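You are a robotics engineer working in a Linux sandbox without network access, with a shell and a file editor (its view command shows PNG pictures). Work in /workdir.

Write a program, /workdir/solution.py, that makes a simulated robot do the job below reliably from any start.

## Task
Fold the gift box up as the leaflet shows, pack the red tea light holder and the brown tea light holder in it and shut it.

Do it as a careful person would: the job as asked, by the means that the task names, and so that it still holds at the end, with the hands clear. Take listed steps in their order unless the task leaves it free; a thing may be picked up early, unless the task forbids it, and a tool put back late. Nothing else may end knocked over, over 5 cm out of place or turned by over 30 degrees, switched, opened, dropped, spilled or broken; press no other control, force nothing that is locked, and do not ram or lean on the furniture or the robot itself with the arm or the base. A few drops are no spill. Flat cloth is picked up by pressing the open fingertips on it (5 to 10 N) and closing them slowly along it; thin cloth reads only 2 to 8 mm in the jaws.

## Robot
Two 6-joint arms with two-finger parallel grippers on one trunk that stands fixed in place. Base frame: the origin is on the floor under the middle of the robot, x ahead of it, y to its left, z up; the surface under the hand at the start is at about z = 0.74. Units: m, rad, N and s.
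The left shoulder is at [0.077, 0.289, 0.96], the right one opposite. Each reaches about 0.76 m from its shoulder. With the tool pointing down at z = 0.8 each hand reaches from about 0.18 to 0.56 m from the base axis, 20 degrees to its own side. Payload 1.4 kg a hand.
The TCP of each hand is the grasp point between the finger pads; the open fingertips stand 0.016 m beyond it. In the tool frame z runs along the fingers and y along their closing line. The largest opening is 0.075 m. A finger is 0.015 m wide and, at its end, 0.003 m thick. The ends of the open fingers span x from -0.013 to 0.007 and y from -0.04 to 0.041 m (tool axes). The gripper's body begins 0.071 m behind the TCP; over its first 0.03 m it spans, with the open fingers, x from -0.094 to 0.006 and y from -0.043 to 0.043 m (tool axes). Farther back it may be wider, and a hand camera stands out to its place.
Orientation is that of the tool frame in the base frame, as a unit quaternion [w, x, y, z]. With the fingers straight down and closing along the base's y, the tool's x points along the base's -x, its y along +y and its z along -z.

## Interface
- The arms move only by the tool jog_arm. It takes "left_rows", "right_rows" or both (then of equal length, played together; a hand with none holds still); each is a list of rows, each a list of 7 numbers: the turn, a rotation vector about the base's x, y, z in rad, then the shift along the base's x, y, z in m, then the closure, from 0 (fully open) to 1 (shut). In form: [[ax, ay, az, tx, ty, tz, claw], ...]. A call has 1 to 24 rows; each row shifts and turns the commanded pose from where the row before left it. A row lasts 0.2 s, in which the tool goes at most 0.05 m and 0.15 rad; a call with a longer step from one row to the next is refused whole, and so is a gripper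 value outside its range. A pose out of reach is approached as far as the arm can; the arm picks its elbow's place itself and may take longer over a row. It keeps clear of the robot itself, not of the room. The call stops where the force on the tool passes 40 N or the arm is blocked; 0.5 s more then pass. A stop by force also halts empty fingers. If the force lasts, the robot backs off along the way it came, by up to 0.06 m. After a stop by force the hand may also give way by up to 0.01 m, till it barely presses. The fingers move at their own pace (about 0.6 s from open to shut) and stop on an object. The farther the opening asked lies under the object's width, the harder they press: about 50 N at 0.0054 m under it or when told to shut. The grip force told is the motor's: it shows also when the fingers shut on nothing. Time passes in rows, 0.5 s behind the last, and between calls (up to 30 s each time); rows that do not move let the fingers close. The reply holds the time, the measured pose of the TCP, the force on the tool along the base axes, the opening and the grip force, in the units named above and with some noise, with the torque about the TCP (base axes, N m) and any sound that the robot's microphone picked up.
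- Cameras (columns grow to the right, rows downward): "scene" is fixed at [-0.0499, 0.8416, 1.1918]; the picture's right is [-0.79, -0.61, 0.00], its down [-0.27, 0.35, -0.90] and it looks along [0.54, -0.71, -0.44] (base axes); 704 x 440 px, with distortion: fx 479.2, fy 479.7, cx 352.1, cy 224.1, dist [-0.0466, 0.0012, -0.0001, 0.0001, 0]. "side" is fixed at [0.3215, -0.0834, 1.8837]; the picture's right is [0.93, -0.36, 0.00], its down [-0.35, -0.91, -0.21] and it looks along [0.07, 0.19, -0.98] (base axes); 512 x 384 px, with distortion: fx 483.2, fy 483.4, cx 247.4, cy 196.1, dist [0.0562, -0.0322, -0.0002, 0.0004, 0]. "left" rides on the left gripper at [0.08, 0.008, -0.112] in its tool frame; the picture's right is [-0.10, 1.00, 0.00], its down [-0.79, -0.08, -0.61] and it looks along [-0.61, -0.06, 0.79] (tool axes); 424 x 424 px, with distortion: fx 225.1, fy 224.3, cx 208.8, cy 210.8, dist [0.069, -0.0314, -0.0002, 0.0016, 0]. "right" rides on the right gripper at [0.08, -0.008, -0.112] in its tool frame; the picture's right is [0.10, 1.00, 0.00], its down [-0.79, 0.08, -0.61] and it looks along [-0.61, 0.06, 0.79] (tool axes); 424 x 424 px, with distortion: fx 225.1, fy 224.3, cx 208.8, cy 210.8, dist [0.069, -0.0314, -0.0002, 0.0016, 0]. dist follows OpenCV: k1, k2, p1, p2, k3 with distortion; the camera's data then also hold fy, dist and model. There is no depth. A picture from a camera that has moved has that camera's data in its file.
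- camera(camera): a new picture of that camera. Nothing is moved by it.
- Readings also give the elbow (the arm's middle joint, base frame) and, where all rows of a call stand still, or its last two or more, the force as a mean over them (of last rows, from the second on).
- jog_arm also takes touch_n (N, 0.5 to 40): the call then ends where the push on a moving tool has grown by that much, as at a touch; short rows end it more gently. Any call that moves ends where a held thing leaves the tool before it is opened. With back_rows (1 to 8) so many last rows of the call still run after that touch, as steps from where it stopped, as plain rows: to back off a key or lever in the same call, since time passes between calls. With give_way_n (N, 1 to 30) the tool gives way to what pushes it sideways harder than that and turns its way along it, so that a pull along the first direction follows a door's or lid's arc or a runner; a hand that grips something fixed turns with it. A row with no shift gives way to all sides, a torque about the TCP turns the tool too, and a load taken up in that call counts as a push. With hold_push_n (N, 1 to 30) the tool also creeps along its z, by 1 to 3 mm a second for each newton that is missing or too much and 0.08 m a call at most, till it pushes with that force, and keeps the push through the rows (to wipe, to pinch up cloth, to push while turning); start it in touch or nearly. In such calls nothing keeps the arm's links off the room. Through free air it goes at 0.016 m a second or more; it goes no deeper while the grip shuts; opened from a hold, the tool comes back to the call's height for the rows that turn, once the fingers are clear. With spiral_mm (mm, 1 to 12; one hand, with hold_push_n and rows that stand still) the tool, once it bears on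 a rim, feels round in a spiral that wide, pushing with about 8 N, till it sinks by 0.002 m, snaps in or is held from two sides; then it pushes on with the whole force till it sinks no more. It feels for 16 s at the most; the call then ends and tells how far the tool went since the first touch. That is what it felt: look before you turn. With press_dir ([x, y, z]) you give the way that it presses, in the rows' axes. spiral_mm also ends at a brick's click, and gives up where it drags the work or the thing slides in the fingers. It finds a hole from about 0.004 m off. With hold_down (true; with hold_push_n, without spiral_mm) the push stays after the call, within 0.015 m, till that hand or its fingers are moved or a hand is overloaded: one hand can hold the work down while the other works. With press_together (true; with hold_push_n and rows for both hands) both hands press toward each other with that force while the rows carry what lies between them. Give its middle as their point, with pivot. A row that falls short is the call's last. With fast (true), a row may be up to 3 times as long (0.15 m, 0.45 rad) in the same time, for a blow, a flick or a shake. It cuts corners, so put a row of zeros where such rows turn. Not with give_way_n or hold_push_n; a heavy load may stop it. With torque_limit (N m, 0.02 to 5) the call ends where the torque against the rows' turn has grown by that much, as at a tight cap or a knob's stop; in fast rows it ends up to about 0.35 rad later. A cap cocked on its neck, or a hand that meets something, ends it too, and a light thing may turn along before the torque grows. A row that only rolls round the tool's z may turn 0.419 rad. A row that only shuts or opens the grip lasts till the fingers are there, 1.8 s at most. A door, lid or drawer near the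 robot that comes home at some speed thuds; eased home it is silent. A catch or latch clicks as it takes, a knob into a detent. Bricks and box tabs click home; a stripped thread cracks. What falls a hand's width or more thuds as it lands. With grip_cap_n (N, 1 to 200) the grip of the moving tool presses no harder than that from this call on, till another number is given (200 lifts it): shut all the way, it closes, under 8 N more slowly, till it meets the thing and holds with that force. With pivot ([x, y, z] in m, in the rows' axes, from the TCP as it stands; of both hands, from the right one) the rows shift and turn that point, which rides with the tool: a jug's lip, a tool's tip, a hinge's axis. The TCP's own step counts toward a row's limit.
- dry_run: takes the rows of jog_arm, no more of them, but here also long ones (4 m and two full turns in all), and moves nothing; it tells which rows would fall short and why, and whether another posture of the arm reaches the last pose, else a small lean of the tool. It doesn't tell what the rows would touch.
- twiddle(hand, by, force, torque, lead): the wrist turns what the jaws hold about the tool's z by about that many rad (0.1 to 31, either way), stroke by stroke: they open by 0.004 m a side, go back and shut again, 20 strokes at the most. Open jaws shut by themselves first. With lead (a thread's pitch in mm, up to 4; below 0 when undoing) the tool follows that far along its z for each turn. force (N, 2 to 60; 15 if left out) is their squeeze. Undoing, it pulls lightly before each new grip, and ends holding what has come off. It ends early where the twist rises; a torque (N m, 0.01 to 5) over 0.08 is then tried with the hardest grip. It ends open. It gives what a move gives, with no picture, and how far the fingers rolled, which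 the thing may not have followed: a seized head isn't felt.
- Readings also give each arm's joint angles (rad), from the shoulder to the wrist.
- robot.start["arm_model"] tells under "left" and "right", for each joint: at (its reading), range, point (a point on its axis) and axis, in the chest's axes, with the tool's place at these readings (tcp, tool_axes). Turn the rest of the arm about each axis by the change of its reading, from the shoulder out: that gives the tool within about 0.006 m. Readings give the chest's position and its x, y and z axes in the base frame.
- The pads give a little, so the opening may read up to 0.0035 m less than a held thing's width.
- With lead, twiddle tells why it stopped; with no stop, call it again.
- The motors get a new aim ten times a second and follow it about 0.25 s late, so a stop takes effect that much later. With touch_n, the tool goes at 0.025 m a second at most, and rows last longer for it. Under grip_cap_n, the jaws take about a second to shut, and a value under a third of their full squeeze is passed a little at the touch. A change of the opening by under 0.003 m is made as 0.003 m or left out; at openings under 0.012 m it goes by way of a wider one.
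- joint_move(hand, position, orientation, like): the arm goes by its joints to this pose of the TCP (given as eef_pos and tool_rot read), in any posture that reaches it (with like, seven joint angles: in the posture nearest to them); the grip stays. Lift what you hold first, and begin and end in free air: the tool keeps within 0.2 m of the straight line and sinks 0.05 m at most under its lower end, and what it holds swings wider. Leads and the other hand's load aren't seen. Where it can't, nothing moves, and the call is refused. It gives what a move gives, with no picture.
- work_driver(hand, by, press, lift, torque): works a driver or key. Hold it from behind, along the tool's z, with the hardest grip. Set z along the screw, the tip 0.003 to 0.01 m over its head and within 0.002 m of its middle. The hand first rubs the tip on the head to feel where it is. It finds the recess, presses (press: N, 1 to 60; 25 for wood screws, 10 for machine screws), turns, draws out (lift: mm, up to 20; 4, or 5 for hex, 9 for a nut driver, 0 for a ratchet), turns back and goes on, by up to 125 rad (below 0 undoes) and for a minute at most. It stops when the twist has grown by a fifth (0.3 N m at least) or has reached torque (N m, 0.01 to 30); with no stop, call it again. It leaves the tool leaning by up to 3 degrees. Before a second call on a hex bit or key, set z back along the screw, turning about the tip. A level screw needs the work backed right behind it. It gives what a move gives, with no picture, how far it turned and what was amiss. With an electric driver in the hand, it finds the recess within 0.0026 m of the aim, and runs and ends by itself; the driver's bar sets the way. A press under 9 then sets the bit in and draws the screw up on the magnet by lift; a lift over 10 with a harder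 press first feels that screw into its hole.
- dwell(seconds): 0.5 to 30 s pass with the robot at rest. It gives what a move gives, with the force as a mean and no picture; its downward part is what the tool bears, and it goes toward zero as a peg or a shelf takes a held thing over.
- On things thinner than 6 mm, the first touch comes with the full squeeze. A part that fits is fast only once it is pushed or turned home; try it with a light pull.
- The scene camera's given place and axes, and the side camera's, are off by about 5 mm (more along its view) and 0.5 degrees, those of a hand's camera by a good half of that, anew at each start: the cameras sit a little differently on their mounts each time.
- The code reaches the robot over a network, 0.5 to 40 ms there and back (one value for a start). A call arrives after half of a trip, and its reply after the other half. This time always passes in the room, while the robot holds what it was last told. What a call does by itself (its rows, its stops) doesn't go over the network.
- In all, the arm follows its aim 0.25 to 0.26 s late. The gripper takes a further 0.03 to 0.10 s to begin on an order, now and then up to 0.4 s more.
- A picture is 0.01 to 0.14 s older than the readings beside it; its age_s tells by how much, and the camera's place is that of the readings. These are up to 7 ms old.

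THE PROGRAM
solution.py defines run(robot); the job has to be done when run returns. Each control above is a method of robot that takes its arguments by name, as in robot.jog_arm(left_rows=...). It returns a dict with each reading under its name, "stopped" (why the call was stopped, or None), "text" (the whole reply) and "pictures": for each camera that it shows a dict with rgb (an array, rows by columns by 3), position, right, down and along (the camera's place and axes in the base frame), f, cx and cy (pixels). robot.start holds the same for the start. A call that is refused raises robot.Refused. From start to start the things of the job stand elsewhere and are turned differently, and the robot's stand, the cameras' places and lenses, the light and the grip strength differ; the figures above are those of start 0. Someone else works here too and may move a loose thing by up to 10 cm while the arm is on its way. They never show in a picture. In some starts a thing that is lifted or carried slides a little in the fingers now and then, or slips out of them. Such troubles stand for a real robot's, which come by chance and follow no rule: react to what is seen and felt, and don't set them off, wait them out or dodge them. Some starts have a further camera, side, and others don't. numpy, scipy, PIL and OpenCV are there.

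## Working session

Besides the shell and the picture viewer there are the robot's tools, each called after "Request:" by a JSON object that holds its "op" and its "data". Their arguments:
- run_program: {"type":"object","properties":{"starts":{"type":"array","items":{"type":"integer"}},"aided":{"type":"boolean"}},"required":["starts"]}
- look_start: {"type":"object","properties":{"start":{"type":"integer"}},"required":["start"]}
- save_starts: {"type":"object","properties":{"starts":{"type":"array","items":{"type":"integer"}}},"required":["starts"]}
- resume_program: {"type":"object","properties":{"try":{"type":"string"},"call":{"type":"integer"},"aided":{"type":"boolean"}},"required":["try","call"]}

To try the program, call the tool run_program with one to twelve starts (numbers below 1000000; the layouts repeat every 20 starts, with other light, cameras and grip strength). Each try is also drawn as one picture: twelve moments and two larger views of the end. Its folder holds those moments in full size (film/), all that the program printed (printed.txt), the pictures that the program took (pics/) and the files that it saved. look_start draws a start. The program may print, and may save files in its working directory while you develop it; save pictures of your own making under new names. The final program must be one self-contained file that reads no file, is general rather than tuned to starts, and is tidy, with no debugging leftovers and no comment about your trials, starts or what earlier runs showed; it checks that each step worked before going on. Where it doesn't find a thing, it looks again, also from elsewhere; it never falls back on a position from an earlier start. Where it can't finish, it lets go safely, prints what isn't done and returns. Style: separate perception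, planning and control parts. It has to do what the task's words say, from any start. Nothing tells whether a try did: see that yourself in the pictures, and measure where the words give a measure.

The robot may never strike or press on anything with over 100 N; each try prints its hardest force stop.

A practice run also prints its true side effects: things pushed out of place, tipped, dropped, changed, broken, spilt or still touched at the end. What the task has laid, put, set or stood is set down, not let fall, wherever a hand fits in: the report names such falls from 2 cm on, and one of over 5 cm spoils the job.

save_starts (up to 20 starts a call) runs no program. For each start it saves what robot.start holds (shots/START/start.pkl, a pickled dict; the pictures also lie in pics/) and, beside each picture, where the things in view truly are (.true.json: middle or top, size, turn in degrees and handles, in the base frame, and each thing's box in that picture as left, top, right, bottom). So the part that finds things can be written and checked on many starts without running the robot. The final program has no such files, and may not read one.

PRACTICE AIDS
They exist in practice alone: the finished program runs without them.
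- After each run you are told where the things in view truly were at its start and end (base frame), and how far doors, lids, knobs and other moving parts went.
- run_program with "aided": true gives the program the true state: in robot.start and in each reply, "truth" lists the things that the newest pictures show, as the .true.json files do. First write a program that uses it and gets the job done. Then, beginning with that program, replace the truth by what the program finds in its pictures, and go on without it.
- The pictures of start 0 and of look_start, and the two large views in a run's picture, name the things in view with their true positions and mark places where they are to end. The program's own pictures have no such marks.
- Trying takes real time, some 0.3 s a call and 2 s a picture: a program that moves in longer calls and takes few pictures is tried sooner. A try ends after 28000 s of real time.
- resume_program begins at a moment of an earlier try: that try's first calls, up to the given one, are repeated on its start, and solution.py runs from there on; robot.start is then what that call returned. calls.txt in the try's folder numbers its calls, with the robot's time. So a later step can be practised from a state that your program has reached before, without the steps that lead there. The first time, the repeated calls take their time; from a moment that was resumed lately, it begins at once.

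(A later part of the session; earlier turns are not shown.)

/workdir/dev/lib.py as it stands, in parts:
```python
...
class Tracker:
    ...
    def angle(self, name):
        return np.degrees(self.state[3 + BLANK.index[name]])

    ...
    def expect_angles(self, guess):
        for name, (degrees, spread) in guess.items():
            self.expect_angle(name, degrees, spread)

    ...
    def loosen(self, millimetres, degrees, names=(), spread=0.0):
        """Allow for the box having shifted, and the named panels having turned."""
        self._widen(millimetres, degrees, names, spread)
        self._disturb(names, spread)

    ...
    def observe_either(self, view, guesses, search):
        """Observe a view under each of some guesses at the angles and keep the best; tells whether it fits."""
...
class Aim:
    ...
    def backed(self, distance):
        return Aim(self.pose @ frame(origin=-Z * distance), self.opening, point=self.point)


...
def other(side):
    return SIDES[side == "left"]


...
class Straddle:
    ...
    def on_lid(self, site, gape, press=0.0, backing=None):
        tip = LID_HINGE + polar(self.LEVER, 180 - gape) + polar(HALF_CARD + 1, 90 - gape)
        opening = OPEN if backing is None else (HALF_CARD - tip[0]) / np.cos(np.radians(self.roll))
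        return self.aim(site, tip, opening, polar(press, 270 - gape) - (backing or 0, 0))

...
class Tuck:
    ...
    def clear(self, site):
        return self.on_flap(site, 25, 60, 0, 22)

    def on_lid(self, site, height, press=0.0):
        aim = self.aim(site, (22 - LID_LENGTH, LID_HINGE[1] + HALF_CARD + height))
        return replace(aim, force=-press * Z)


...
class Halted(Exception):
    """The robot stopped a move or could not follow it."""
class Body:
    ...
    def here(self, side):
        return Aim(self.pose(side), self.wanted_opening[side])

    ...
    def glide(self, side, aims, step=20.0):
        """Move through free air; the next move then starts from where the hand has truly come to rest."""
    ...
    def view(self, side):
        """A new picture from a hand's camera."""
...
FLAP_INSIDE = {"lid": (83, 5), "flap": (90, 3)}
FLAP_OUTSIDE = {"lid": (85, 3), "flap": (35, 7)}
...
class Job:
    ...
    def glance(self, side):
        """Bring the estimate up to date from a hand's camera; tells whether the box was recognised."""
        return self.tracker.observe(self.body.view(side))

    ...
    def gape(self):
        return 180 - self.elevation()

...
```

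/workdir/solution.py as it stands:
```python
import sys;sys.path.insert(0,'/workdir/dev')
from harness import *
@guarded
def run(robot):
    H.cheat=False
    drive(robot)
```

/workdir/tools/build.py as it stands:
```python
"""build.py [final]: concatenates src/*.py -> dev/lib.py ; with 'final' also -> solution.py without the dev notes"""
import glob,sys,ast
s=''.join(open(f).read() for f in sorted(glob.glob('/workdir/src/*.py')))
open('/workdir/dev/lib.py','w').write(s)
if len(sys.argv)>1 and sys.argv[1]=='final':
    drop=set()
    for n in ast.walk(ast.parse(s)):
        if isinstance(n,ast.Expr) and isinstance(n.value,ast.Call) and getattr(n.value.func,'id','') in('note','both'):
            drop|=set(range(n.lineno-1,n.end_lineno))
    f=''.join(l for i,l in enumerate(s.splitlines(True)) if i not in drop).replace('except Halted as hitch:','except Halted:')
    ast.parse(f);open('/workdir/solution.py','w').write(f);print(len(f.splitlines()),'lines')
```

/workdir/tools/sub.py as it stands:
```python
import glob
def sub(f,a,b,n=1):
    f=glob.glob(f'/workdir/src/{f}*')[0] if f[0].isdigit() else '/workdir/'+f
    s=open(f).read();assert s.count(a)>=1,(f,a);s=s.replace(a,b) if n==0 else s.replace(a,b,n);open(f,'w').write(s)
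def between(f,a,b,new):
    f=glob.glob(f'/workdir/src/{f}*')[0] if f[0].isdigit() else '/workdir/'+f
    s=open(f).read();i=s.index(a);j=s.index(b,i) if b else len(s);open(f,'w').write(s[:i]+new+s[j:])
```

```bash
cd /workdir; for s in $(seq 140 151); do echo "== $s"; grep -E "HITCH|MOVED|UNFINISHED|Traceback|HALT" runs/112_start$s/out.txt | sed -E 's/np.float64//g; s/\[ +/[/g; s/ +/ /g' | cut -c1-120 | head -12; done
```

```text
== 140
28 HALT stopped in row 2 (left hand): the force on the tool passed its limit at 40 N (the readings are from after the st
190 HALT stopped in row 13 (left hand): the arm was blocked (hand on something outside); the commanded pose is now the m
== 141
29 MOVED gift box leaflet [2. 0. 0.] since 28
307 HALT row 10 (row 10: the arm would meet the robot's body; short by 0.007 m and 0.087 rad) | l [-59.1 85.5 153.1] F[0
309 HALT row 6 (row 6: the arm would meet the robot's body; short by 0.004 m and 0.017 rad) | l [-54.8 83.4 154.2] F[0 0
311 HALT row 6 (row 6: the arm would meet the robot's body; short by 0.003 m and 0.017 rad) | l [-48.1 79.2 157.3] F[0 0
311 HITCH no free way | l [-48.1 79.2 157.3] F[0 0 -2] f4 w75 g0 | I5? T10? LF83 L86 R89 LB-10 RB-27 RF83
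322 HALT row 11 (row 11: the arm would meet the robot's body; short by 0.01 m and 0.07 rad) | l [-85.6 102.1 204.1] F[-1
324 HALT row 9 (row 9: the arm would meet the robot's body; short by 0.004 m and 0.0 rad) | l [-85.4 101.1 205.1] F[-1 0
326 HALT row 9 (row 9: the arm would meet the robot's body; short by 0.005 m and 0.0 rad) | l [-83.2 100.9 205.8] F[0 0 
326 HITCH no free way | l [-83.2 100.9 205.8] F[0 0 -2] f4 w75 g0 | I5? T10? LF83 L86 R89 LB-10 RB-27 RF83?
362 HITCH the jaws missed the card | l [-76.7 106.9 32.2] F[0 -1 -3] f2 w0 g0 | I5 T10 LF83 L69 R89 LB-7 RB-27 RF83
383 HITCH the jaws missed the card | l [-63.7 92.5 30.4] F[0 0 4] f4 w0 g0 | I5 T10 LF83 L69 R89 LB-8 RB-27 RF83
707 HALT row 5 (row 5: the arm would meet the robot's body; short by 0.005 m and 0.017 rad) | l [-55.8 217.9 4. ] F[0 -2
== 142
30 HALT stopped in row 13 (left hand): the arm was blocked (hand on something outside); the commanded pose is now the me
44 HALT stopped in row 13 (left hand): the arm was blocked (hand on something outside); the commanded pose is now the me
58 HALT stopped in row 13 (left hand): the arm was blocked (hand on something outside); the commanded pose is now the me
218 HALT stopped in row 13 (left hand): the arm was blocked (hand on something outside); the commanded pose is now the m
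234 HALT stopped in row 11 (left hand): the arm was blocked (hand on something outside); the commanded pose is now the m
== 143
250 MOVED gift box leaflet [4. 0. 1.] since 249
442 HALT stopped in row 14 (left hand): the arm was blocked (hand on something outside); the commanded pose is now the m
462 HALT stopped in row 14 (left hand): the arm was blocked (hand on something outside); the commanded pose is now the m
540 HALT row 11 (row 11: the arm would meet the robot's body; short by 0.002 m and 0.087 rad) | l [-103.8 184.4 123.8] F
542 HALT row 7 (row 7: the arm would meet the robot's body; short by 0.003 m and 0.017 rad) | l [-99.4 183.6 127.4] F[0 
544 HALT row 9 (row 9: the arm would meet the robot's body; short by 0.005 m and 0.0 rad) | l [-97.9 183.4 127.3] F[0 -1
544 HITCH no free way | l [-97.9 183.4 127.3] F[0 -1 0] f2 w73 g0 | LB87 L90 RB88 R90? RW99 I86? T94? RF90? F89? LF90?
== 144
821 HALT row 3 (row 3: the arm would meet the other arm; short by 0.017 m and 0.0 rad) | r [30.4 -38.6 56.9] F[0 0 0] f2
822 HALT row 2 (row 2: the arm would meet the other arm; short by 0.007 m and 0.0 rad) | r [45.8 -32. 70.6] F[0 0 -1] f3
== 145
520 HALT stopped in row 1 (right hand): the held thing left the tool; the commanded pose is now the measured one | l [-0
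520 HALT stopped in row 1 (right hand): the held thing left the tool; the commanded pose is now the measured one | l [-0
520 HITCH stopped in row 1 (right hand): the held thing left the tool; the commanded pose is now the measured one | l [-
671 HALT row 11 (row 11: the arm would meet the robot's body; short by 0.003 m and 0.122 rad) | l [-114.6 183.8 121.8] F
675 HALT row 1 (row 1: the arm would meet the robot's body; short by 0.012 m and 0.0 rad) | l [-106.5 184.5 126.1] F[0 0
== 146
28 HALT stopped in row 3 (left hand): the force on the tool passed its limit at 40 N (the readings are from after the st
120 HALT stopped in row 14 (left hand): the arm was blocked (hand on something outside); the commanded pose is now the m
134 HALT stopped in row 15 (left hand): the arm was blocked (hand on something outside); the commanded pose is now the m
149 HALT stopped in row 15 (left hand): the arm was blocked (hand on something outside); the commanded pose is now the m
589 HALT stopped in row 3 (right hand): the held thing left the tool; the commanded pose is now the measured one | l [0.
589 HALT stopped in row 3 (right hand): the held thing left the tool; the commanded pose is now the measured one | l [0.
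589 HITCH stopped in row 3 (right hand): the held thing left the tool; the commanded pose is now the measured one | l [0
685 HALT stopped in row 13 (left hand): the force on the tool passed its limit at 40 N (the readings are from after the 
685 HALT stopped in row 13 (left hand): the force on the tool passed its limit at 40 N (the readings are from after the 
952 HITCH the flap has slid down outside the front wall | r [4.8 -37. 114.1] F[0 0 0] f4 w0 g31 | L90 B88 LB89 F89 LF90?
== 147
1095 HITCH the flap has slid down outside the front wall | r [-4.8 -49. 113.5] F[0 0 0] f3 w0 g31 | RB91 B90 R90? RW96? 
== 148
363 MOVED gift box leaflet [2. 1. 1.] since 282
== 149
30 HALT stopped in row 13 (left hand): the arm was blocked (hand on something outside); the commanded pose is now the me
44 HALT stopped in row 14 (left hand): the arm was blocked (hand on something outside); the commanded pose is now the me
62 HALT stopped in row 14 (left hand): the arm was blocked (hand on something outside); the commanded pose is now the me
81 HALT stopped in row 15 (left hand): the arm was blocked (hand on something outside); the commanded pose is now the me
156 HALT stopped in row 3 (left hand): the force on the tool passed its limit at 40 N (the readings are from after the s
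200 HALT stopped in row 1 (left hand): the force on the tool passed its limit at 40 N (the readings are from after the s
== 150
763 HALT stopped in row 4 (right hand): the held thing left the tool; the commanded pose is now the measured one | r [-1
763 HITCH stopped in row 4 (right hand): the held thing left the tool; the commanded pose is now the measured one | r [-
== 151
534 HALT stopped in row 14 (left hand): the arm was blocked (hand on something outside); the commanded pose is now the m
549 HALT stopped in row 13 (left hand): the force on the tool passed its limit at 40 N (the readings are from after the 
549 HALT stopped in row 13 (left hand): the force on the tool passed its limit at 40 N (the readings are from after the 
631 HALT row 15 (row 15: the arm would meet the robot's body; short by 0.002 m and 0.07 rad) | l [-113.6 183. 114.2] F[1
633 HALT row 5 (row 5: the arm would meet the robot's body; short by 0.003 m and 0.052 rad) | l [-103.9 180. 122.8] F[1 
635 HALT row 8 (row 8: the arm would meet the robot's body; short by 0.005 m and 0.035 rad) | l [-97.4 177.4 128.6] F[1 
635 HITCH no free way | l [-97.4 177.4 128.6] F[1 -1 -2] f2 w74 g0 | L90 LB87 F89? LF90 R90 T95 RB88 LW22 I84? RF90? RW9
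```

```bash
cd /workdir; f(){ tools/d $1 | awk -v n=$2 '$1+0>=n' | grep -vE "j\[0 0 0\]|push [0-9.]+ (70|85|100)|down 0.[36]|down 1 (2.5|7.5)| gape l" | sed -E 's/ (LF|LB|RB|RF)=[^ ]+//g' | cut -c1-115 | head -${3:-26}; }; f 112_start146 930; echo; f 112_start147 1073; echo; for s in 140 141 142 143 144 145 148 149 150 151; do tools/d 112_start$s | grep -A2 "down 1 13" | tail -2| sed -E 's/ (LF|LB|RB|RF)=[^ ]+//g' | cut -c1-90 | tr '\n' '|'; echo; done
```

```text
930 backed l[-3 26 71] F[0 0 -1] f4 w60 r[-4 -86 34] F[0 1 1] f1 w0 B90 D68 P58 (423, 72, 0, 0.0)
932 look r q0.76/0.97 j[-1 -3 0] T=90(95) I=89(84) D=71~(68) R=86(90) err [-2 2 0]
939 push 21.0 112 l[-3 24 70] F[0 -1 0] f3 w60 r[0 -67 69] F[0 3 -1] f6 w0 B86 D77 P99 (423, 72, 0, 0.0)
940 push 21.0 112 l[-4 24 70] F[0 -1 1] f4 w60 r[-1 -64 69] F[0 3 0] f8 w0 B86 D77 P104 (423, 72, 0, 0.0)
943 down 0.9 0 l[-3 24 66] F[1 -6 -2] f6 w58 r[-1 -66 60] F[0 3 0] f4 w0 B88 D77 P110 (423, 71, 0, 0.0)
944 down 1 0 l[-3 24 66] F[2 -7 -4] f9 w58 r[-1 -65 60] F[0 2 0] f10 w0 B89 D77 P112 (423, 70, 0, 0.0)
945 down 1 0 l[-3 23 66] F[2 -8 -6] f12 w58 r[-2 -65 58] F[-1 2 1] f4 w0 B90 D76 P113 (423, 70, 0, 0.0)
947 down 1 5 l[-2 23 63] F[2 -9 -10] f14 w58 r[-5 -70 59] F[0 2 2] f4 w0 B90 D79 P107 (423, 68, 0, 0.0)
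949 down 1 10 l[-1 24 52] F[0 0 -4] f6 w57 r[5 -50 74] F[0 0 1] f5 w0 B90 D92 P88 (422, 58, 0, -1.0)
950 down 1 13 l[0 29 52] F[-1 4 -1] f6 w57 r[2 -61 70] F[0 -1 1] f1 w0 B88 D95 P85 (421, 59, 0, -1.0)
952 look r q0.65/0.98 j[4 12 -1] T=90(95) I=89(84) D=95~(95) P=90(85) err [-3 4 0]
952 look r q0.73/0.97 j[5 12 0] T=90(95) I=89(84) D=82(95) P=55~(85) R=86(90) err [-3 5 0]
952 HITCH the flap has slid down outside the front wall | r [4.8 -37. 114.1] F[0 0 0] f4 w0 g31 | L90 B88 LB89 F89 
959 look l q0.90/0.95 j[-4 8 0] I=89(84) D=89(95) P=55~(85) err [-1 -3 -1]
959 look l q0.83/0.94 j[-4 8 1] T=90(95) I=89(84) D=81(95) P=89~(85) err [0 -3 0]
959 look l q0.80/0.92 j[-4 11 2] T=90(95) I=89(84) B=84~(88) D=73~(95) P=88~(85) err [0 -5 0]
959 look l q0.82/0.93 j[-4 11 2] T=90(95) I=89(84) B=84~(88) D=78~(95) P=83~(85) err [0 -5 0]
965 look l q0.75/0.91 j[0 3 1] I=89(84) B=84~(88) D=78~(95) P=82~(85) err [0 -6 0]
965 look l q0.92/0.95 j[0 1 -1] I=89(84) P=89(85) err [-1 -4 -1]
965 look l q0.92/0.95 j[0 -1 0] I=89(84) D=88(95) P=90~(85) err [-1 -2 -1]
967 look l q0.81/0.96 j[1 0 1] I=89(84) D=94~(95) P=88~(85) err [-1 -3 0]
969 look l q0.89/0.97 j[0 1 -1] I=89(84) D=95(95) P=88~(85) err [-1 -3 0]
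969 === MARK D t 2398 L90 B88 LB89 F89 LF90 R90 RB89 T95 D95 I84 RF90 P85 (421, 60, 0, -1.0)

1073 down 1 13 l[-47 39 50] F[0 0 -1] f2 w57 r[-15 -67 59] F[0 -1 0] f5 w0 B90 D93 P88 (351, 85, 0, -2.0)
1075 look r q0.79/0.98 j[2 3 -1] T=86(92) I=92(87) D=77~(93) err [-20 13 2]
1075 look r q0.77/0.99 j[2 3 -1] T=85(92) I=92(87) D=83(93) P=53~(88) err [-20 13 2]
1082 push 14.1 116 l[-48 39 51] F[0 0 -1] f2 w57 r[-18 -51 61] F[0 -1 1] f8 w0 B90 D93 P87 (351, 85, 0, -2.0)
1083 push 14.1 116 l[-47 39 51] F[0 0 -1] f3 w57 r[-17 -51 62] F[0 -1 1] f2 w0 B90 D93 P87 (351, 85, 0, -2.0)
1086 down 0.9 0 l[-46 38 49] F[0 -3 -6] f6 w57 r[-18 -52 60] F[0 -2 2] f2 w0 B90 D92 P88 (351, 84, 0, -2.0)
1087 down 1 0 l[-46 38 49] F[1 -5 -9] f10 w58 r[-17 -53 60] F[0 -2 2] f1 w0 B90 D92 P88 (351, 84, 0, -2.0)
1088 down 1 0 l[-46 37 49] F[1 -6 -12] f13 w58 r[-18 -53 61] F[0 -1 2] f2 w0 B91 D92 P88 (351, 84, 0, -2.0)
1090 down 1 5 l[-46 37 48] F[1 -8 -18] f16 w58 r[-18 -58 61] F[0 -1 1] f3 w0 B91 D92 P88 (351, 84, 0, -2.0)
1092 down 1 10 l[-46 37 48] F[2 -8 -20] f19 w58 r[-19 -62 61] F[0 -2 3] f4 w0 B91 D92 P88 (351, 84, 0, -2.0)
1093 down 1 13 l[-46 37 48] F[2 -7 -20] f18 w58 r[-15 -66 60] F[0 -2 3] f1 w0 B90 D92 P88 (351, 84, 0, -2.0)
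1095 look r q0.65/0.98 j[-2 1 0] T=86(92) I=91(87) D=97~(92) err [-18 13 2]
1095 look r q0.76/0.98 j[-2 1 1] T=86(92) I=92(87) D=82(92) P=55~(88) err [-19 13 2]
1095 HITCH the flap has slid down outside the front wall | r [-4.8 -49. 113.5] F[0 0 0] f3 w0 g31 | RB91 B90 R90? D
1102 look l q0.92/0.92 j[-4 5 2] T=86(92) I=92(87) D=86(94) P=55~(86) err [-17 10 2]
1102 look l q0.90/0.92 j[-4 5 2] T=87(92) I=92(87) D=86(94) P=89~(86) R=85(90) err [-17 10 2]
1102 look l q0.59/0.81 j[-4 3 2] T=86(92) I=92(87) B=92~(88) D=42~(94) P=44~(86) err [-17 12 2]
1102 look l q0.76/0.90 j[-4 3 2] T=86(92) I=92(87) B=91~(88) D=71~(94) P=74~(86) err [-17 11 2]
1102 look l q0.84/0.93 j[-4 3 1] T=86(92) I=92(87) B=91~(88) D=80~(94) P=68~(86) err [-17 12 2]
1108 look l q0.82/0.92 j[-1 -3 1] T=86(92) B=93~(88) D=74~(94) P=72~(86) R=85(90) err [-16 14 2]
1108 look l q0.88/0.93 j[-1 -2 -1] T=86(92) B=91~(88) D=80~(94) P=70~(86) err [-16 12 3]
1108 look l q0.92/0.93 j[-1 0 0] T=88(92) R=85(90) err [-16 10 3]
1108 look l q0.91/0.93 j[-1 -1 0] T=88(92) D=86(94) P=89~(86) R=85(90) err [-16 11 2]
1110 look l q0.84/0.92 j[2 2 1] D=88~(94) R=85(90) err [-18 9 3]
1112 look l q0.85/0.95 j[-2 0 0] I=92(87) D=89(94) err [-17 9 2]
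1112 === MARK D t 2764 RB89 B88 R90 D94 I87 T92 LB89 F89 L90 LF90 RF90 P86 (351, 83, 0, -2.0)

685 look r q0.68/0.98 j[4 2 0] D=92~(93) err [-15 4 0]|685 look r q0.44/0.90 j[0 0 0] T=87(92) D=85(93) P=35~(88) err [-11 5 0]|
1046 look r q0.72/0.98 j[-3 2 0] D=94~(95) P=90(85) err [9 -3 -1]|1046 look r q0.49/0.89 j[0 0 0] D=85(95) P=35~(85) err [8 -2 -2]|
815 look r q0.70/0.98 j[5 2 -1] D=91~(93) err [-4 14 2]|815 look r q0.38/0.87 j[0 0 0] D=85(93) P=35~(87) err [0 16 3]|
800 look r q0.71/0.98 j[-1 4 -2] D=90~(94) P=90(85) err [-4 16 2]|800 look r q0.38/0.90 j[0 0 0] D=85(94) P=35~(85) err [-4 19 2]|
915 look r q0.73/0.96 j[2 -1 0] T=88(92) I=91(87) D=93~(94) P=90(85) err [-11 -1 -1]|915 look r q0.50/0.89 j[0 0 0] T=87(92) I=92(87) D=85(94) P=35~(85) err [-9 -2 -2]|
884 look r q0.71/0.98 j[-2 4 0] D=92~(93) err [-3 9 1]|884 look r q0.47/0.89 j[0 0 0] D=85(93) P=35~(86) err [-5 12 1]|
959 look r q0.64/0.97 j[0 1 0] D=94~(94) P=90(86) err [-13 9 1]|959 look r q0.42/0.90 j[0 0 0] D=85(94) P=35~(86) err [-13 9 0]|
918 look r q0.70/0.98 j[4 1 -1] T=90(94) I=90(85) D=91~(95) P=90(85) err [-7 -2 -1]|918 look r q0.43/0.89 j[0 0 0] T=89(94) I=90(85) D=85(95) P=35~(85) err [-3 -1 -2]|
896 look r q0.73/0.98 j[0 1 -1] D=89~(92) err [-5 4 0]|896 look r q0.50/0.90 j[0 0 0] D=85(92) P=35~(88) err [-5 4 0]|
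852 look r q0.74/0.98 j[6 5 0] I=89(84) D=93~(95) P=90(85) err [-10 4 0]|852 look r q0.45/0.91 j[0 0 0] I=89(84) D=85(95) P=35~(85) err [-5 8 1]|
```

```bash
cd /workdir; PYTHONPATH=tools python3 - <<'E'
from sub import *
between('70','''        body.glide(front, [body.here(front).backed(12), tuck.clear(site), tuck.on_lid(site, 65)], 8)''','''        for height in (15, 5, 1, 1):''','''        body.glide(front, [body.here(front).backed(12), tuck.clear(site)], 8)
        tracker.loosen(4, 1.5, ["back wall"], 2)
        tracker.expect_angles(FLAP_INSIDE)
        self.glance(front)

    def press_lid(self, plan):
        """Press the lid home, unless its flap lies outside the box and would be flattened."""
        body, rear, front, tuck = self.body, plan.side, other(plan.side), plan.help.choice
        site = self.site("back wall")
        body.glide(front, [tuck.on_lid(site, 65)], 12)
        if self.gape() > 1:
            self.tracker.observe_either(body.view(front), [FLAP_INSIDE, FLAP_OUTSIDE], search=0)
            if self.tracker.angle("flap") < 60:
                raise Halted("the flap has slid down outside the front wall")
        body.glide(front, [tuck.on_lid(site, 30)], 12)
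''')
E
python3 tools/build.py; g(){ sed -E 's/np.float64//g; s/\[ +/[/g; s/ +/ /g' runs/$1/out.txt | awk -v a=$2 -v b=$3 '$1+0>=a && $1+0<=b' | cut -c1-${4:-135}; }; g 112_start141 326 425; echo; g 112_start145 505 545; echo; g 112_start146 580 600
```

```text
326 HALT row 9 (row 9: the arm would meet the robot's body; short by 0.005 m and 0.0 rad) | l [-83.2 100.9 205.8] F[0 0 -2] f4 w75 g0 |
326 HITCH no free way | l [-83.2 100.9 205.8] F[0 0 -2] f4 w75 g0 | I5? T10? LF83 L86 R89 LB-10 RB-27 RF83?
332 look l q0.93/0.99 j[-1 2 0] LB=18~(-10) err [12 -6 -2]
334 look l q0.84/0.90 j[2 -2 -1] LB=21~(-10) err [11 -5 -2]
336 look l q0.88/0.99 j[-2 1 0] T=15(10) I=0(5) LB=19(-10) err [11 -5 -2]
336 slide left Pinch(name='far side', flip=1, pitch=0, along=0) [330. 131.] 0.0 0.7 | l [-63.4 17.2 139.8] F[0 0 0] f2 w75 g0 | I5 T10 
338 look l q0.82/0.99 j[-1 0 1] T=14(10) I=0(5) LB=19(-10) err [12 -6 -2]
347 look l q0.91/0.98 j[4 0 -1] T=14(10) I=0(5) LB=19(-10) err [11 -8 -1]
347 plan left 0.8 Twist(name='near back ear', flip=-1, pitch=0, limit=148) [4. -105. 1.5] | l [43.9 -40.4 134.3] F[0 0 0] f3 w74 g0 | I
350 look r q0.96/0.98 j[1 -3 3] T=14(10) I=0(5) err [11 -5 -1]
356 look l q0.85/0.96 j[-1 0 3] T=14(10) I=0(5) LB=19(-10) err [11 -6 -1]
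362 grip | l [-76.7 106.9 32.2] F[0 -1 -3] f2 w0 g0 | I5 T10 LF83 L69 R89 LB-7 RB-27 RF83
362 HITCH the jaws missed the card | l [-76.7 106.9 32.2] F[0 -1 -3] f2 w0 g0 | I5 T10 LF83 L69 R89 LB-7 RB-27 RF83
370 look l q0.85/0.93 j[-1 1 -1] T=14(10) I=0(5) L=84(69) LB=19(-7) err [12 -7 -1]
370 plan left 0.8 Twist(name='near back ear', flip=-1, pitch=0, limit=148) [4. -105. 1.5] | l [-14.6 51.5 234.2] F[0 0 0] f7 w74 g0 | I
373 look r q0.91/0.98 j[2 -2 -1] T=14(10) I=0(5) L=81(69) LB=19(-7) err [11 -5 -1]
378 look l q0.86/0.90 j[-1 0 1] T=14(10) I=0(5) L=81(69) LB=19(-7) err [11 -5 -1]
382 grip | l [-80.1 106.3 30.8] F[0 0 2] f2 w7 g0 | I5 T10 LF83 L69 R89 LB-8 RB-27 RF83
383 begun | l [-63.7 92.5 30.4] F[0 0 4] f4 w0 g0 | I5 T10 LF83 L69 R89 LB-8 RB-27 RF83
383 HITCH the jaws missed the card | l [-63.7 92.5 30.4] F[0 0 4] f4 w0 g0 | I5 T10 LF83 L69 R89 LB-8 RB-27 RF83
391 look l q0.94/0.98 j[0 0 -1] T=14(10) I=0(5) LB=-7~(-8) err [11 -5 -1]
395 look l q0.94/0.99 j[1 -1 0] LB=-8~(-8) err [11 -5 -1]
397 look l q0.95/0.97 j[0 1 1] LB=-8(-8) err [11 -5 -1]
397 slide right Pinch(name='far side', flip=-1, pitch=-28, along=-30) [348. 131.] 0.0 0.6 | l [-60.5 133.7 130.8] F[0 0 0] f5 w75 g0 | 
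401 look r q0.88/0.96 j[-1 0 -1] T=14(10) I=0(5) err [11 -4 -1]
413 look l q0.94/0.95 j[0 1 -2] err [12 -6 -1]
413 plan left 0.8 Twist(name='near back ear', flip=-1, pitch=0, limit=148) [4. -105. 1.5] | l [-2.1 53.5 162.2] F[0 0 0] f1 w75 g0 | I5
415 look r q0.88/0.97 j[0 -2 3] T=14(10) I=0(5) err [12 -5 -1]
422 look l q0.94/0.99 j[1 -1 1] T=14(10) I=0(5) err [12 -5 -1]
425 grip | l [-89.6 105.7 31.5] F[0 0 0] f2 w2 g50 | I5 T10 LF83 L88 R89 LB-7 RB-27 RF83

505 raised 40.6 | r [-3.2 -109.9 18.7] F[0 1 2] f8 w75 g1 | F37 L86 T66 LF83 I7 R86 RF82 LB88 RB88
506 raised 53.7 | r [-3.3 -106.8 21.8] F[1 2 3] f4 w75 g1 | F44 L86 T66 LF83 I7 R86 RF82 LB88 RB88
507 raised 66.8 | r [-3.2 -101.6 26.8] F[1 2 4] f5 w75 g2 | F53 L85 T66 LF84 I7 R85 RF84 LB88 RB88
508 raised 79.9 | r [-3.1 -91.2 32.5] F[2 3 4] f6 w75 g2 | F72 L84 T66 LF87 I7 R84 RF87 LB88 RB88
509 raised 93.0 | r [-3. -83.9 36.3] F[2 3 4] f7 w75 g1 | F85 L84 T66 LF90 I7 R84 RF91 LB88 RB88
510 raised 93 | r [-2.7 -82.1 36.6] F[2 4 3] f5 w75 g2 | F88 L84 T64 LF94 I7 R84 RF94 LB88 RB88
511 fold | r [2.7 -79.7 40.5] F[2 5 1] f7 w60 g2 | F91 L85 T63 LF98 I7 R84 RF98 LB88 RB88
512 fold | r [3.7 -78.6 40. ] F[2 5 -1] f7 w50 g1 | F91 L84 T63 LF99 I7 R84 RF98 LB88 RB88
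513 fold | r [4. -79.1 36.4] F[0 4 -3] f6 w44 g1 | F91 L84 T65 LF99 I14 R84 RF99 LB88 RB88
514 fold | r [3.9 -79.5 39.2] F[-1 3 -5] f10 w41 g0 | F91 L86 T68 LF98 I27 R86 RF98 LB88 RB88
515 fold | r [2.4 -80.2 28. ] F[-1 3 -6] f7 w35 g5 | F91 L90 T98 LF93 I28 R90 RF93 LB88 RB88
516 slip 1 | r [-0. -82.2 28.1] F[0 0 0] f1 w29 g5 | F91 L90 T98 LF92 I37 R90 RF92 LB88 RB88
518 fold | r [0.8 -81.5 27.9] F[-2 3 -7] f10 w29 g4 | F90 L90 T98 LF90 I37 R90 RF90 LB88 RB88
519 slip 2 | r [-2.9 -85.3 15.4] F[0 0 0] f1 w27 g4 | F90 L90 T98 LF90 I54 R90 RF90 LB88 RB88
520 HALT stopped in row 1 (right hand): the held thing left the tool; the commanded pose is now the measured one | l [-0.7 58.3 4.1] F[
520 HALT stopped in row 1 (right hand): the held thing left the tool; the commanded pose is now the measured one | l [-0.7 58.3 4.1] F[
520 HITCH stopped in row 1 (right hand): the held thing left the tool; the commanded pose is now the measured one | l [-0.7 58.3 4.1] F
529 look l q0.59/0.95 j[0 23 -2] I=91(30) RF=103~(86?) err [-3 -14 1]
529 look l q0.87/0.98 j[0 4 -1] F=57~(52?) I=78~(30) err [-4 5 0]
529 plan right 0.7 RollOver(flip=-1, pitch=12, along=0, roll=-42, turn=0.0) [-0. 54.8 4. ] | l [-13. 54.5 239.4] F[0 0 0] f3 w74 g0 | F
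531 look l q0.84/0.96 j[0 2 1] F=56~(52) T=54(67) I=39~(30) err [-3 4 0]
536 look r q0.86/0.94 j[2 0 0] F=54(52) T=55(67) I=41(29) err [-4 4 0]
540 start | r [-0.1 -113.2 24.9] F[0 0 0] f6 w75 g0 | F52 L88 T67 LF86 I29 R88 RF86 LB87 RB88
541 raised 60.4 | r [-3.5 -101.4 25.6] F[0 0 1] f1 w75 g0 | F52 L88 T67 LF86 I29 R88 RF86 LB87 RB88
542 raised 66.9 | r [-2.9 -97.2 30. ] F[1 0 0] f5 w75 g0 | F62 L87 T67 LF86 I29 R87 RF86 LB87 RB88
543 raised 73.4 | r [-2.4 -96.1 30.4] F[1 1 0] f4 w75 g0 | F64 L87 T67 LF87 I29 R87 RF87 LB87 RB88
544 raised 80.0 | r [-2.5 -92.1 31.6] F[1 1 1] f5 w75 g0 | F71 L87 T67 LF88 I29 R87 RF87 LB87 RB88
545 raised 86.5 | r [-2.2 -86.2 33.5] F[2 1 2] f5 w75 g0 | F82 L87 T67 LF89 I29 R87 RF89 LB87 RB88

580 raised 93.0 | r [-0.2 -81.2 38.4] F[2 4 2] f6 w75 g0 | L85 LB88 F91 LF97 R84 RB88 T64 I6 RF99
581 raised 93 | r [-0.3 -80.4 38.9] F[2 5 1] f7 w75 g0 | L85 LB88 F91 LF97 R84 RB88 T64 I6 RF99
582 fold | r [0.6 -79.9 39.1] F[2 5 1] f6 w62 g2 | L85 LB88 F91 LF101 R84 RB88 T64 I6 RF99
583 fold | r [2.1 -79.8 37.6] F[2 5 0] f6 w48 g1 | L85 LB88 F91 LF101 R84 RB88 T64 I6 RF99
584 fold | r [2. -79.3 37.7] F[1 5 -2] f8 w45 g1 | L85 LB88 F91 LF100 R84 RB88 T65 I11 RF99
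585 fold | r [2.6 -79.2 37.6] F[1 4 -5] f16 w42 g1 | L88 LB88 F91 LF99 R88 RB88 T80 I13 RF99
586 fold | r [2.1 -79.8 33.4] F[0 3 -6] f12 w37 g2 | L90 LB88 F91 LF93 R90 RB88 T98 I15 RF93
587 fold | r [2.3 -78.9 33.1] F[-1 3 -9] f12 w31 g6 | L90 LB88 F91 LF92 R90 RB88 T99 I23 RF92
588 slip 4 | r [-0.2 -82.6 21. ] F[0 0 0] f2 w28 g4 | L90 LB88 F90 LF91 R90 RB88 T98 I47 RF91
589 HALT stopped in row 3 (right hand): the held thing left the tool; the commanded pose is now the measured one | l [0.9 59.1 4.6] F[0
589 HALT stopped in row 3 (right hand): the held thing left the tool; the commanded pose is now the measured one | l [0.9 59.1 4.6] F[0
589 HITCH stopped in row 3 (right hand): the held thing left the tool; the commanded pose is now the measured one | l [0.9 59.1 4.6] F[
598 look l q0.64/0.96 j[-1 15 -1] F=90(52) T=88(69) I=91(25) err [-2 -24 0]
598 look l q0.86/0.99 j[-1 -7 -1] F=57~(52) T=54(69) I=79~(25) R=86(90) RF=80(88) err [-2 -3 0]
598 plan right 0.5 RollOver(flip=-1, pitch=12, along=0, roll=-42, turn=0.0) [-0. 54.8 4. ] | l [-14.1 44.4 233.7] F[0 0 0] f8 w75 g0 | 
600 look l q0.81/0.96 j[0 1 1] F=52~(52) T=54(69) I=39~(25) RF=82(88) err [-2 -3 0]
```

```bash
cd /workdir; sed -n '/def twist/,/def front_stands/p' src/70_job.py; P=runs/112_start141; python3 tools/mont.py view/m.png 4 0.45 $P/look332.jpg $P/look336.jpg $P/look347.jpg $P/look391.jpg
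```

```text
    def twist(self, side, twist, hold):
        body, tracker = self.body, self.tracker
        site, start = twist.site(tracker, twist.name), tracker.angle(twist.name)
        rest = rest_angle(twist.limit, hold)
        body.settle(side, twist.aim(site, start, 34).raised(25))
        body.settle(side, twist.aim(site, start, 34), 8)
        body.move(side, [twist.aim(site, start, 0)] * 7, grip=15)
        note("grip")
        self.check_grip(side)
        turning = [twist.aim(site, angle, 0) for angle in np.linspace(start, twist.limit, 16)]
        tracker.expect_angle(twist.name, start + 10, 25)
        body.move(side, turning[:6], 12)
        note("begun")
        self.check_grip(side)
        tracker.expect_angle(twist.name, (start + rest) / 2, 25)
        body.move(side, turning[6:], 12)
        note("turned", twist.limit)
        body.wait(hold)
        body.move(side, [twist.aim(site, angle, 0) for angle in np.linspace(twist.limit, rest, 6)[1:]], 12)
        tracker.expect_angle(twist.name, rest, 8)
        tracker.loosen(1, 0.5, [BLANK.panels[twist.name].parent], 2)
        free = twist.aim(site, rest, 26)
        body.glide(side, [free, free, free, free.raised(50)], 12)

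    def fold_ear(self, name):
        """Crease an ear until it rests almost square; a back ear that stood out would block the back wall."""
        tracker = self.tracker
        goal, low, hold = (148, 83, 25) if "back" in name else (140, 78, 15)
        wanted = rest_angle(goal, hold)
        spots = [(x, y, abs(y) / 1200) for x in (-50, 0, 50) for y in (-105, -45, 45, 105, 180)]

        def attempt():
            nonlocal goal
            plan = self.arrange(lambda: (twist_options(self.planner, name, goal), pin_options(self.planner, spots, 9)))
            twist = plan.work.choice
            self.take_up(plan)
            self.twist(plan.side, twist, hold * (twist.limit == goal))
            self.unpin(other(plan.side))
            self.review(name)
            if twist.limit == goal:
                goal += np.clip((wanted - tracker.angle(name)) / 0.7, 0, 12)

        def done():
            return self.measure(name) >= low

        self.persist(done, attempt, 6)

    def crease_top(self, side, fold):
        """Lift the front wall by the inner wall, clamp that together with the wall top and turn both over."""
        body, tracker, site = self.body, self.tracker, self.site("front wall")
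        wall, bend = tracker.angle("front wall"), self.bend("wall top")
        clear, touching = fold.approach(site, wall, bend)
        body.settle(side, clear.backed(30))
        body.settle(side, clear, 8)
        note("start")
        for _ in range(2):
            body.servo({side: touching}, 4, 5)
        note("under")
        tracker.expect_angle("front wall", 22, 8)
        tracker.loosen(3, 1, ["wall top", "inner wall"], 6)
        for angle in np.linspace(wall, 55 if wall < 10 else fold.PINCH, 6)[1:]:
            body.servo({side: fold.lifting(site, angle, bend + 10)}, 11, 5)
        note("lifted")
        body.wait(8)
        roll = fold.clamping_roll(bend)
        for depth in (-36, -22, -8, 2, 2, 2):
            body.servo({side: fold.clamping(site, fold.PINCH, roll, 24, depth)}, 6)
            note("in", depth)
        body.move(side, [fold.clamping(site, fold.PINCH, roll, 0)] * 7, grip=50)
        note("clamped")
        self.check_grip(side)
        self.unpin(other(side))
        body.park(other(side))
        self.guesses = [FRONT_CREASED, {}]
        tracker.loosen(6, 2, ["wall top"], 20)
        body.move(side, fold.creasing(site, bend), 12, slips=2)
        note("turned")
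        body.wait(30)
        free = fold.clamping(site, 20, 0, 30, -2)
        body.move(side, [fold.clamping(site, 20, 0, 0, -2)], 12)
        note("back")
        body.glide(side, [free, free, free, free.backed(70)], 12)

    def roll_over(self, side, fold):
        """Hold the front wall up and fold the inner wall down behind the ears until its tabs click home."""
        body, tracker = self.body, self.tracker
        site, start = self.site("front wall"), tracker.angle("front wall")
        first = fold.raising(site, start, back_off=10)
        body.settle(side, first.backed(45))
        body.settle(side, first, 8)
        note("start")
        tracker.expect_angle("front wall", 45, 15)
        tracker.loosen(3, 1, ["wall top", "inner wall"], 8)
        for angle in [*np.linspace(start, 93, 7)[1:], 93]:
            body.servo({side: fold.raising(site, angle)}, 10, 4)
            note("raised", angle)
        for aim in fold.folding(site):
            body.servo({side: aim}, 11, 4, grip=12)
            note("fold")
        if place(inverse(site) @ body.pose(side), fingertip(fold.flip, body.opening(side)))[2] > 35:
            raise Halted("the jaws have not come down over the front wall")
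        for roll in (6, 6, 8, 8, 8):
            body.move(side, [fold.squeezing(site, 0, 0, 2)] * 8, grip=60, slips=3)
            middle = place(inverse(site) @ body.pose(side), fingertip(0, 0.0))[0]
            note("squeezed")
            body.move(side, [fold.squeezing(site, part * roll, 0, 12) for part in (0, 0.5, 0.5, 1, 1, 1)], slips=3)
            note("rocked")
            body.move(side, [fold.squeezing(site, roll, 16, 2 + roll)] * 4, slips=3)
            note("eased", body.clicks)
            if body.clicks >= 2:
                break
        free = fold.aim(site, (11, 8), 0, 30)
        body.glide(side, [free, free, free.raised(70)], 12)
        if tracker.observe_either(body.view(side), self.guesses, search=0) and self.front_stands():
            top = fold.pressing(site, middle, 0)
            body.settle(side, top.raised(10))
            with suppress(Halted):
                body.move(side, [fold.pressing(site, middle, press) for press in (3, 10, 16, 22, 26, 26, 26, 26, 0)], 6)
            note("pressed", body.clicks)
            body.glide(side, [top.raised(30)], 12)

    def make_front(self):
        """Do the next pass on the front wall while the other hand pins the floor."""
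        tracker, planner = self.tracker, self.planner
        wall, bend = tracker.angle("front wall"), self.bend("wall top")
        ready = self.rolled or bend >= RollOver.READY
        spots = [(x, y, y / 400) for x in (-35, 0, 35) for y in (20, 40, 58)]
        plan = self.arrange(lambda: (roll_over_options(planner, wall) if ready else crease_options(planner, wall, bend),
                                     pin_options(planner, spots, 20)))
        self.take_up(plan)
        tracker.loosen(0, 0, ["near front ear", "far front ear", "near side", "far side"], 3)
        if ready:
            self.rolled, self.guesses = True, [FRONT_LOCKED, FRONT_SPRUNG]
            self.roll_over(plan.side, plan.work.choice)
            self.unpin(other(plan.side))
        else:
            self.crease_top(plan.side, plan.work.choice)
        self.find_box()

    def front_stands(self):
```

View /workdir/view/m.png

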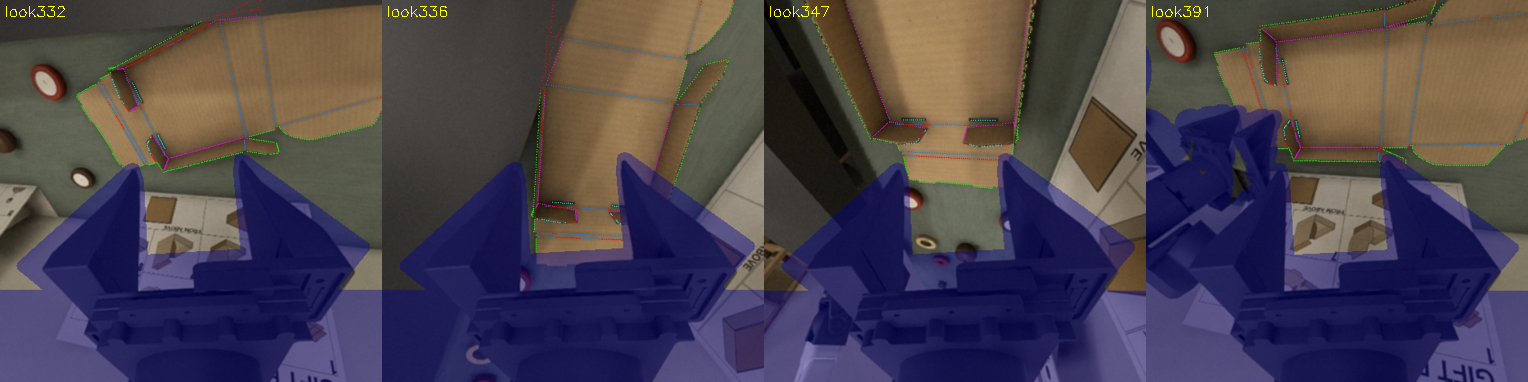

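```bash
cd /workdir && ls && wc -l src/*.py
```

```text
dev
final_a.py
final_b.py
final_c.py
pics
runs
shots
solution.py
src
src_050
src_067
src_068
src_069
src_087
src_099
src_102
src_103
start0
tools
view
   220 src/10_geometry.py
   124 src/20_box.py
   545 src/30_tracker.py
   113 src/40_scene.py
   779 src/50_planning.py
   243 src/60_control.py
   747 src/70_job.py
  2771 total
```

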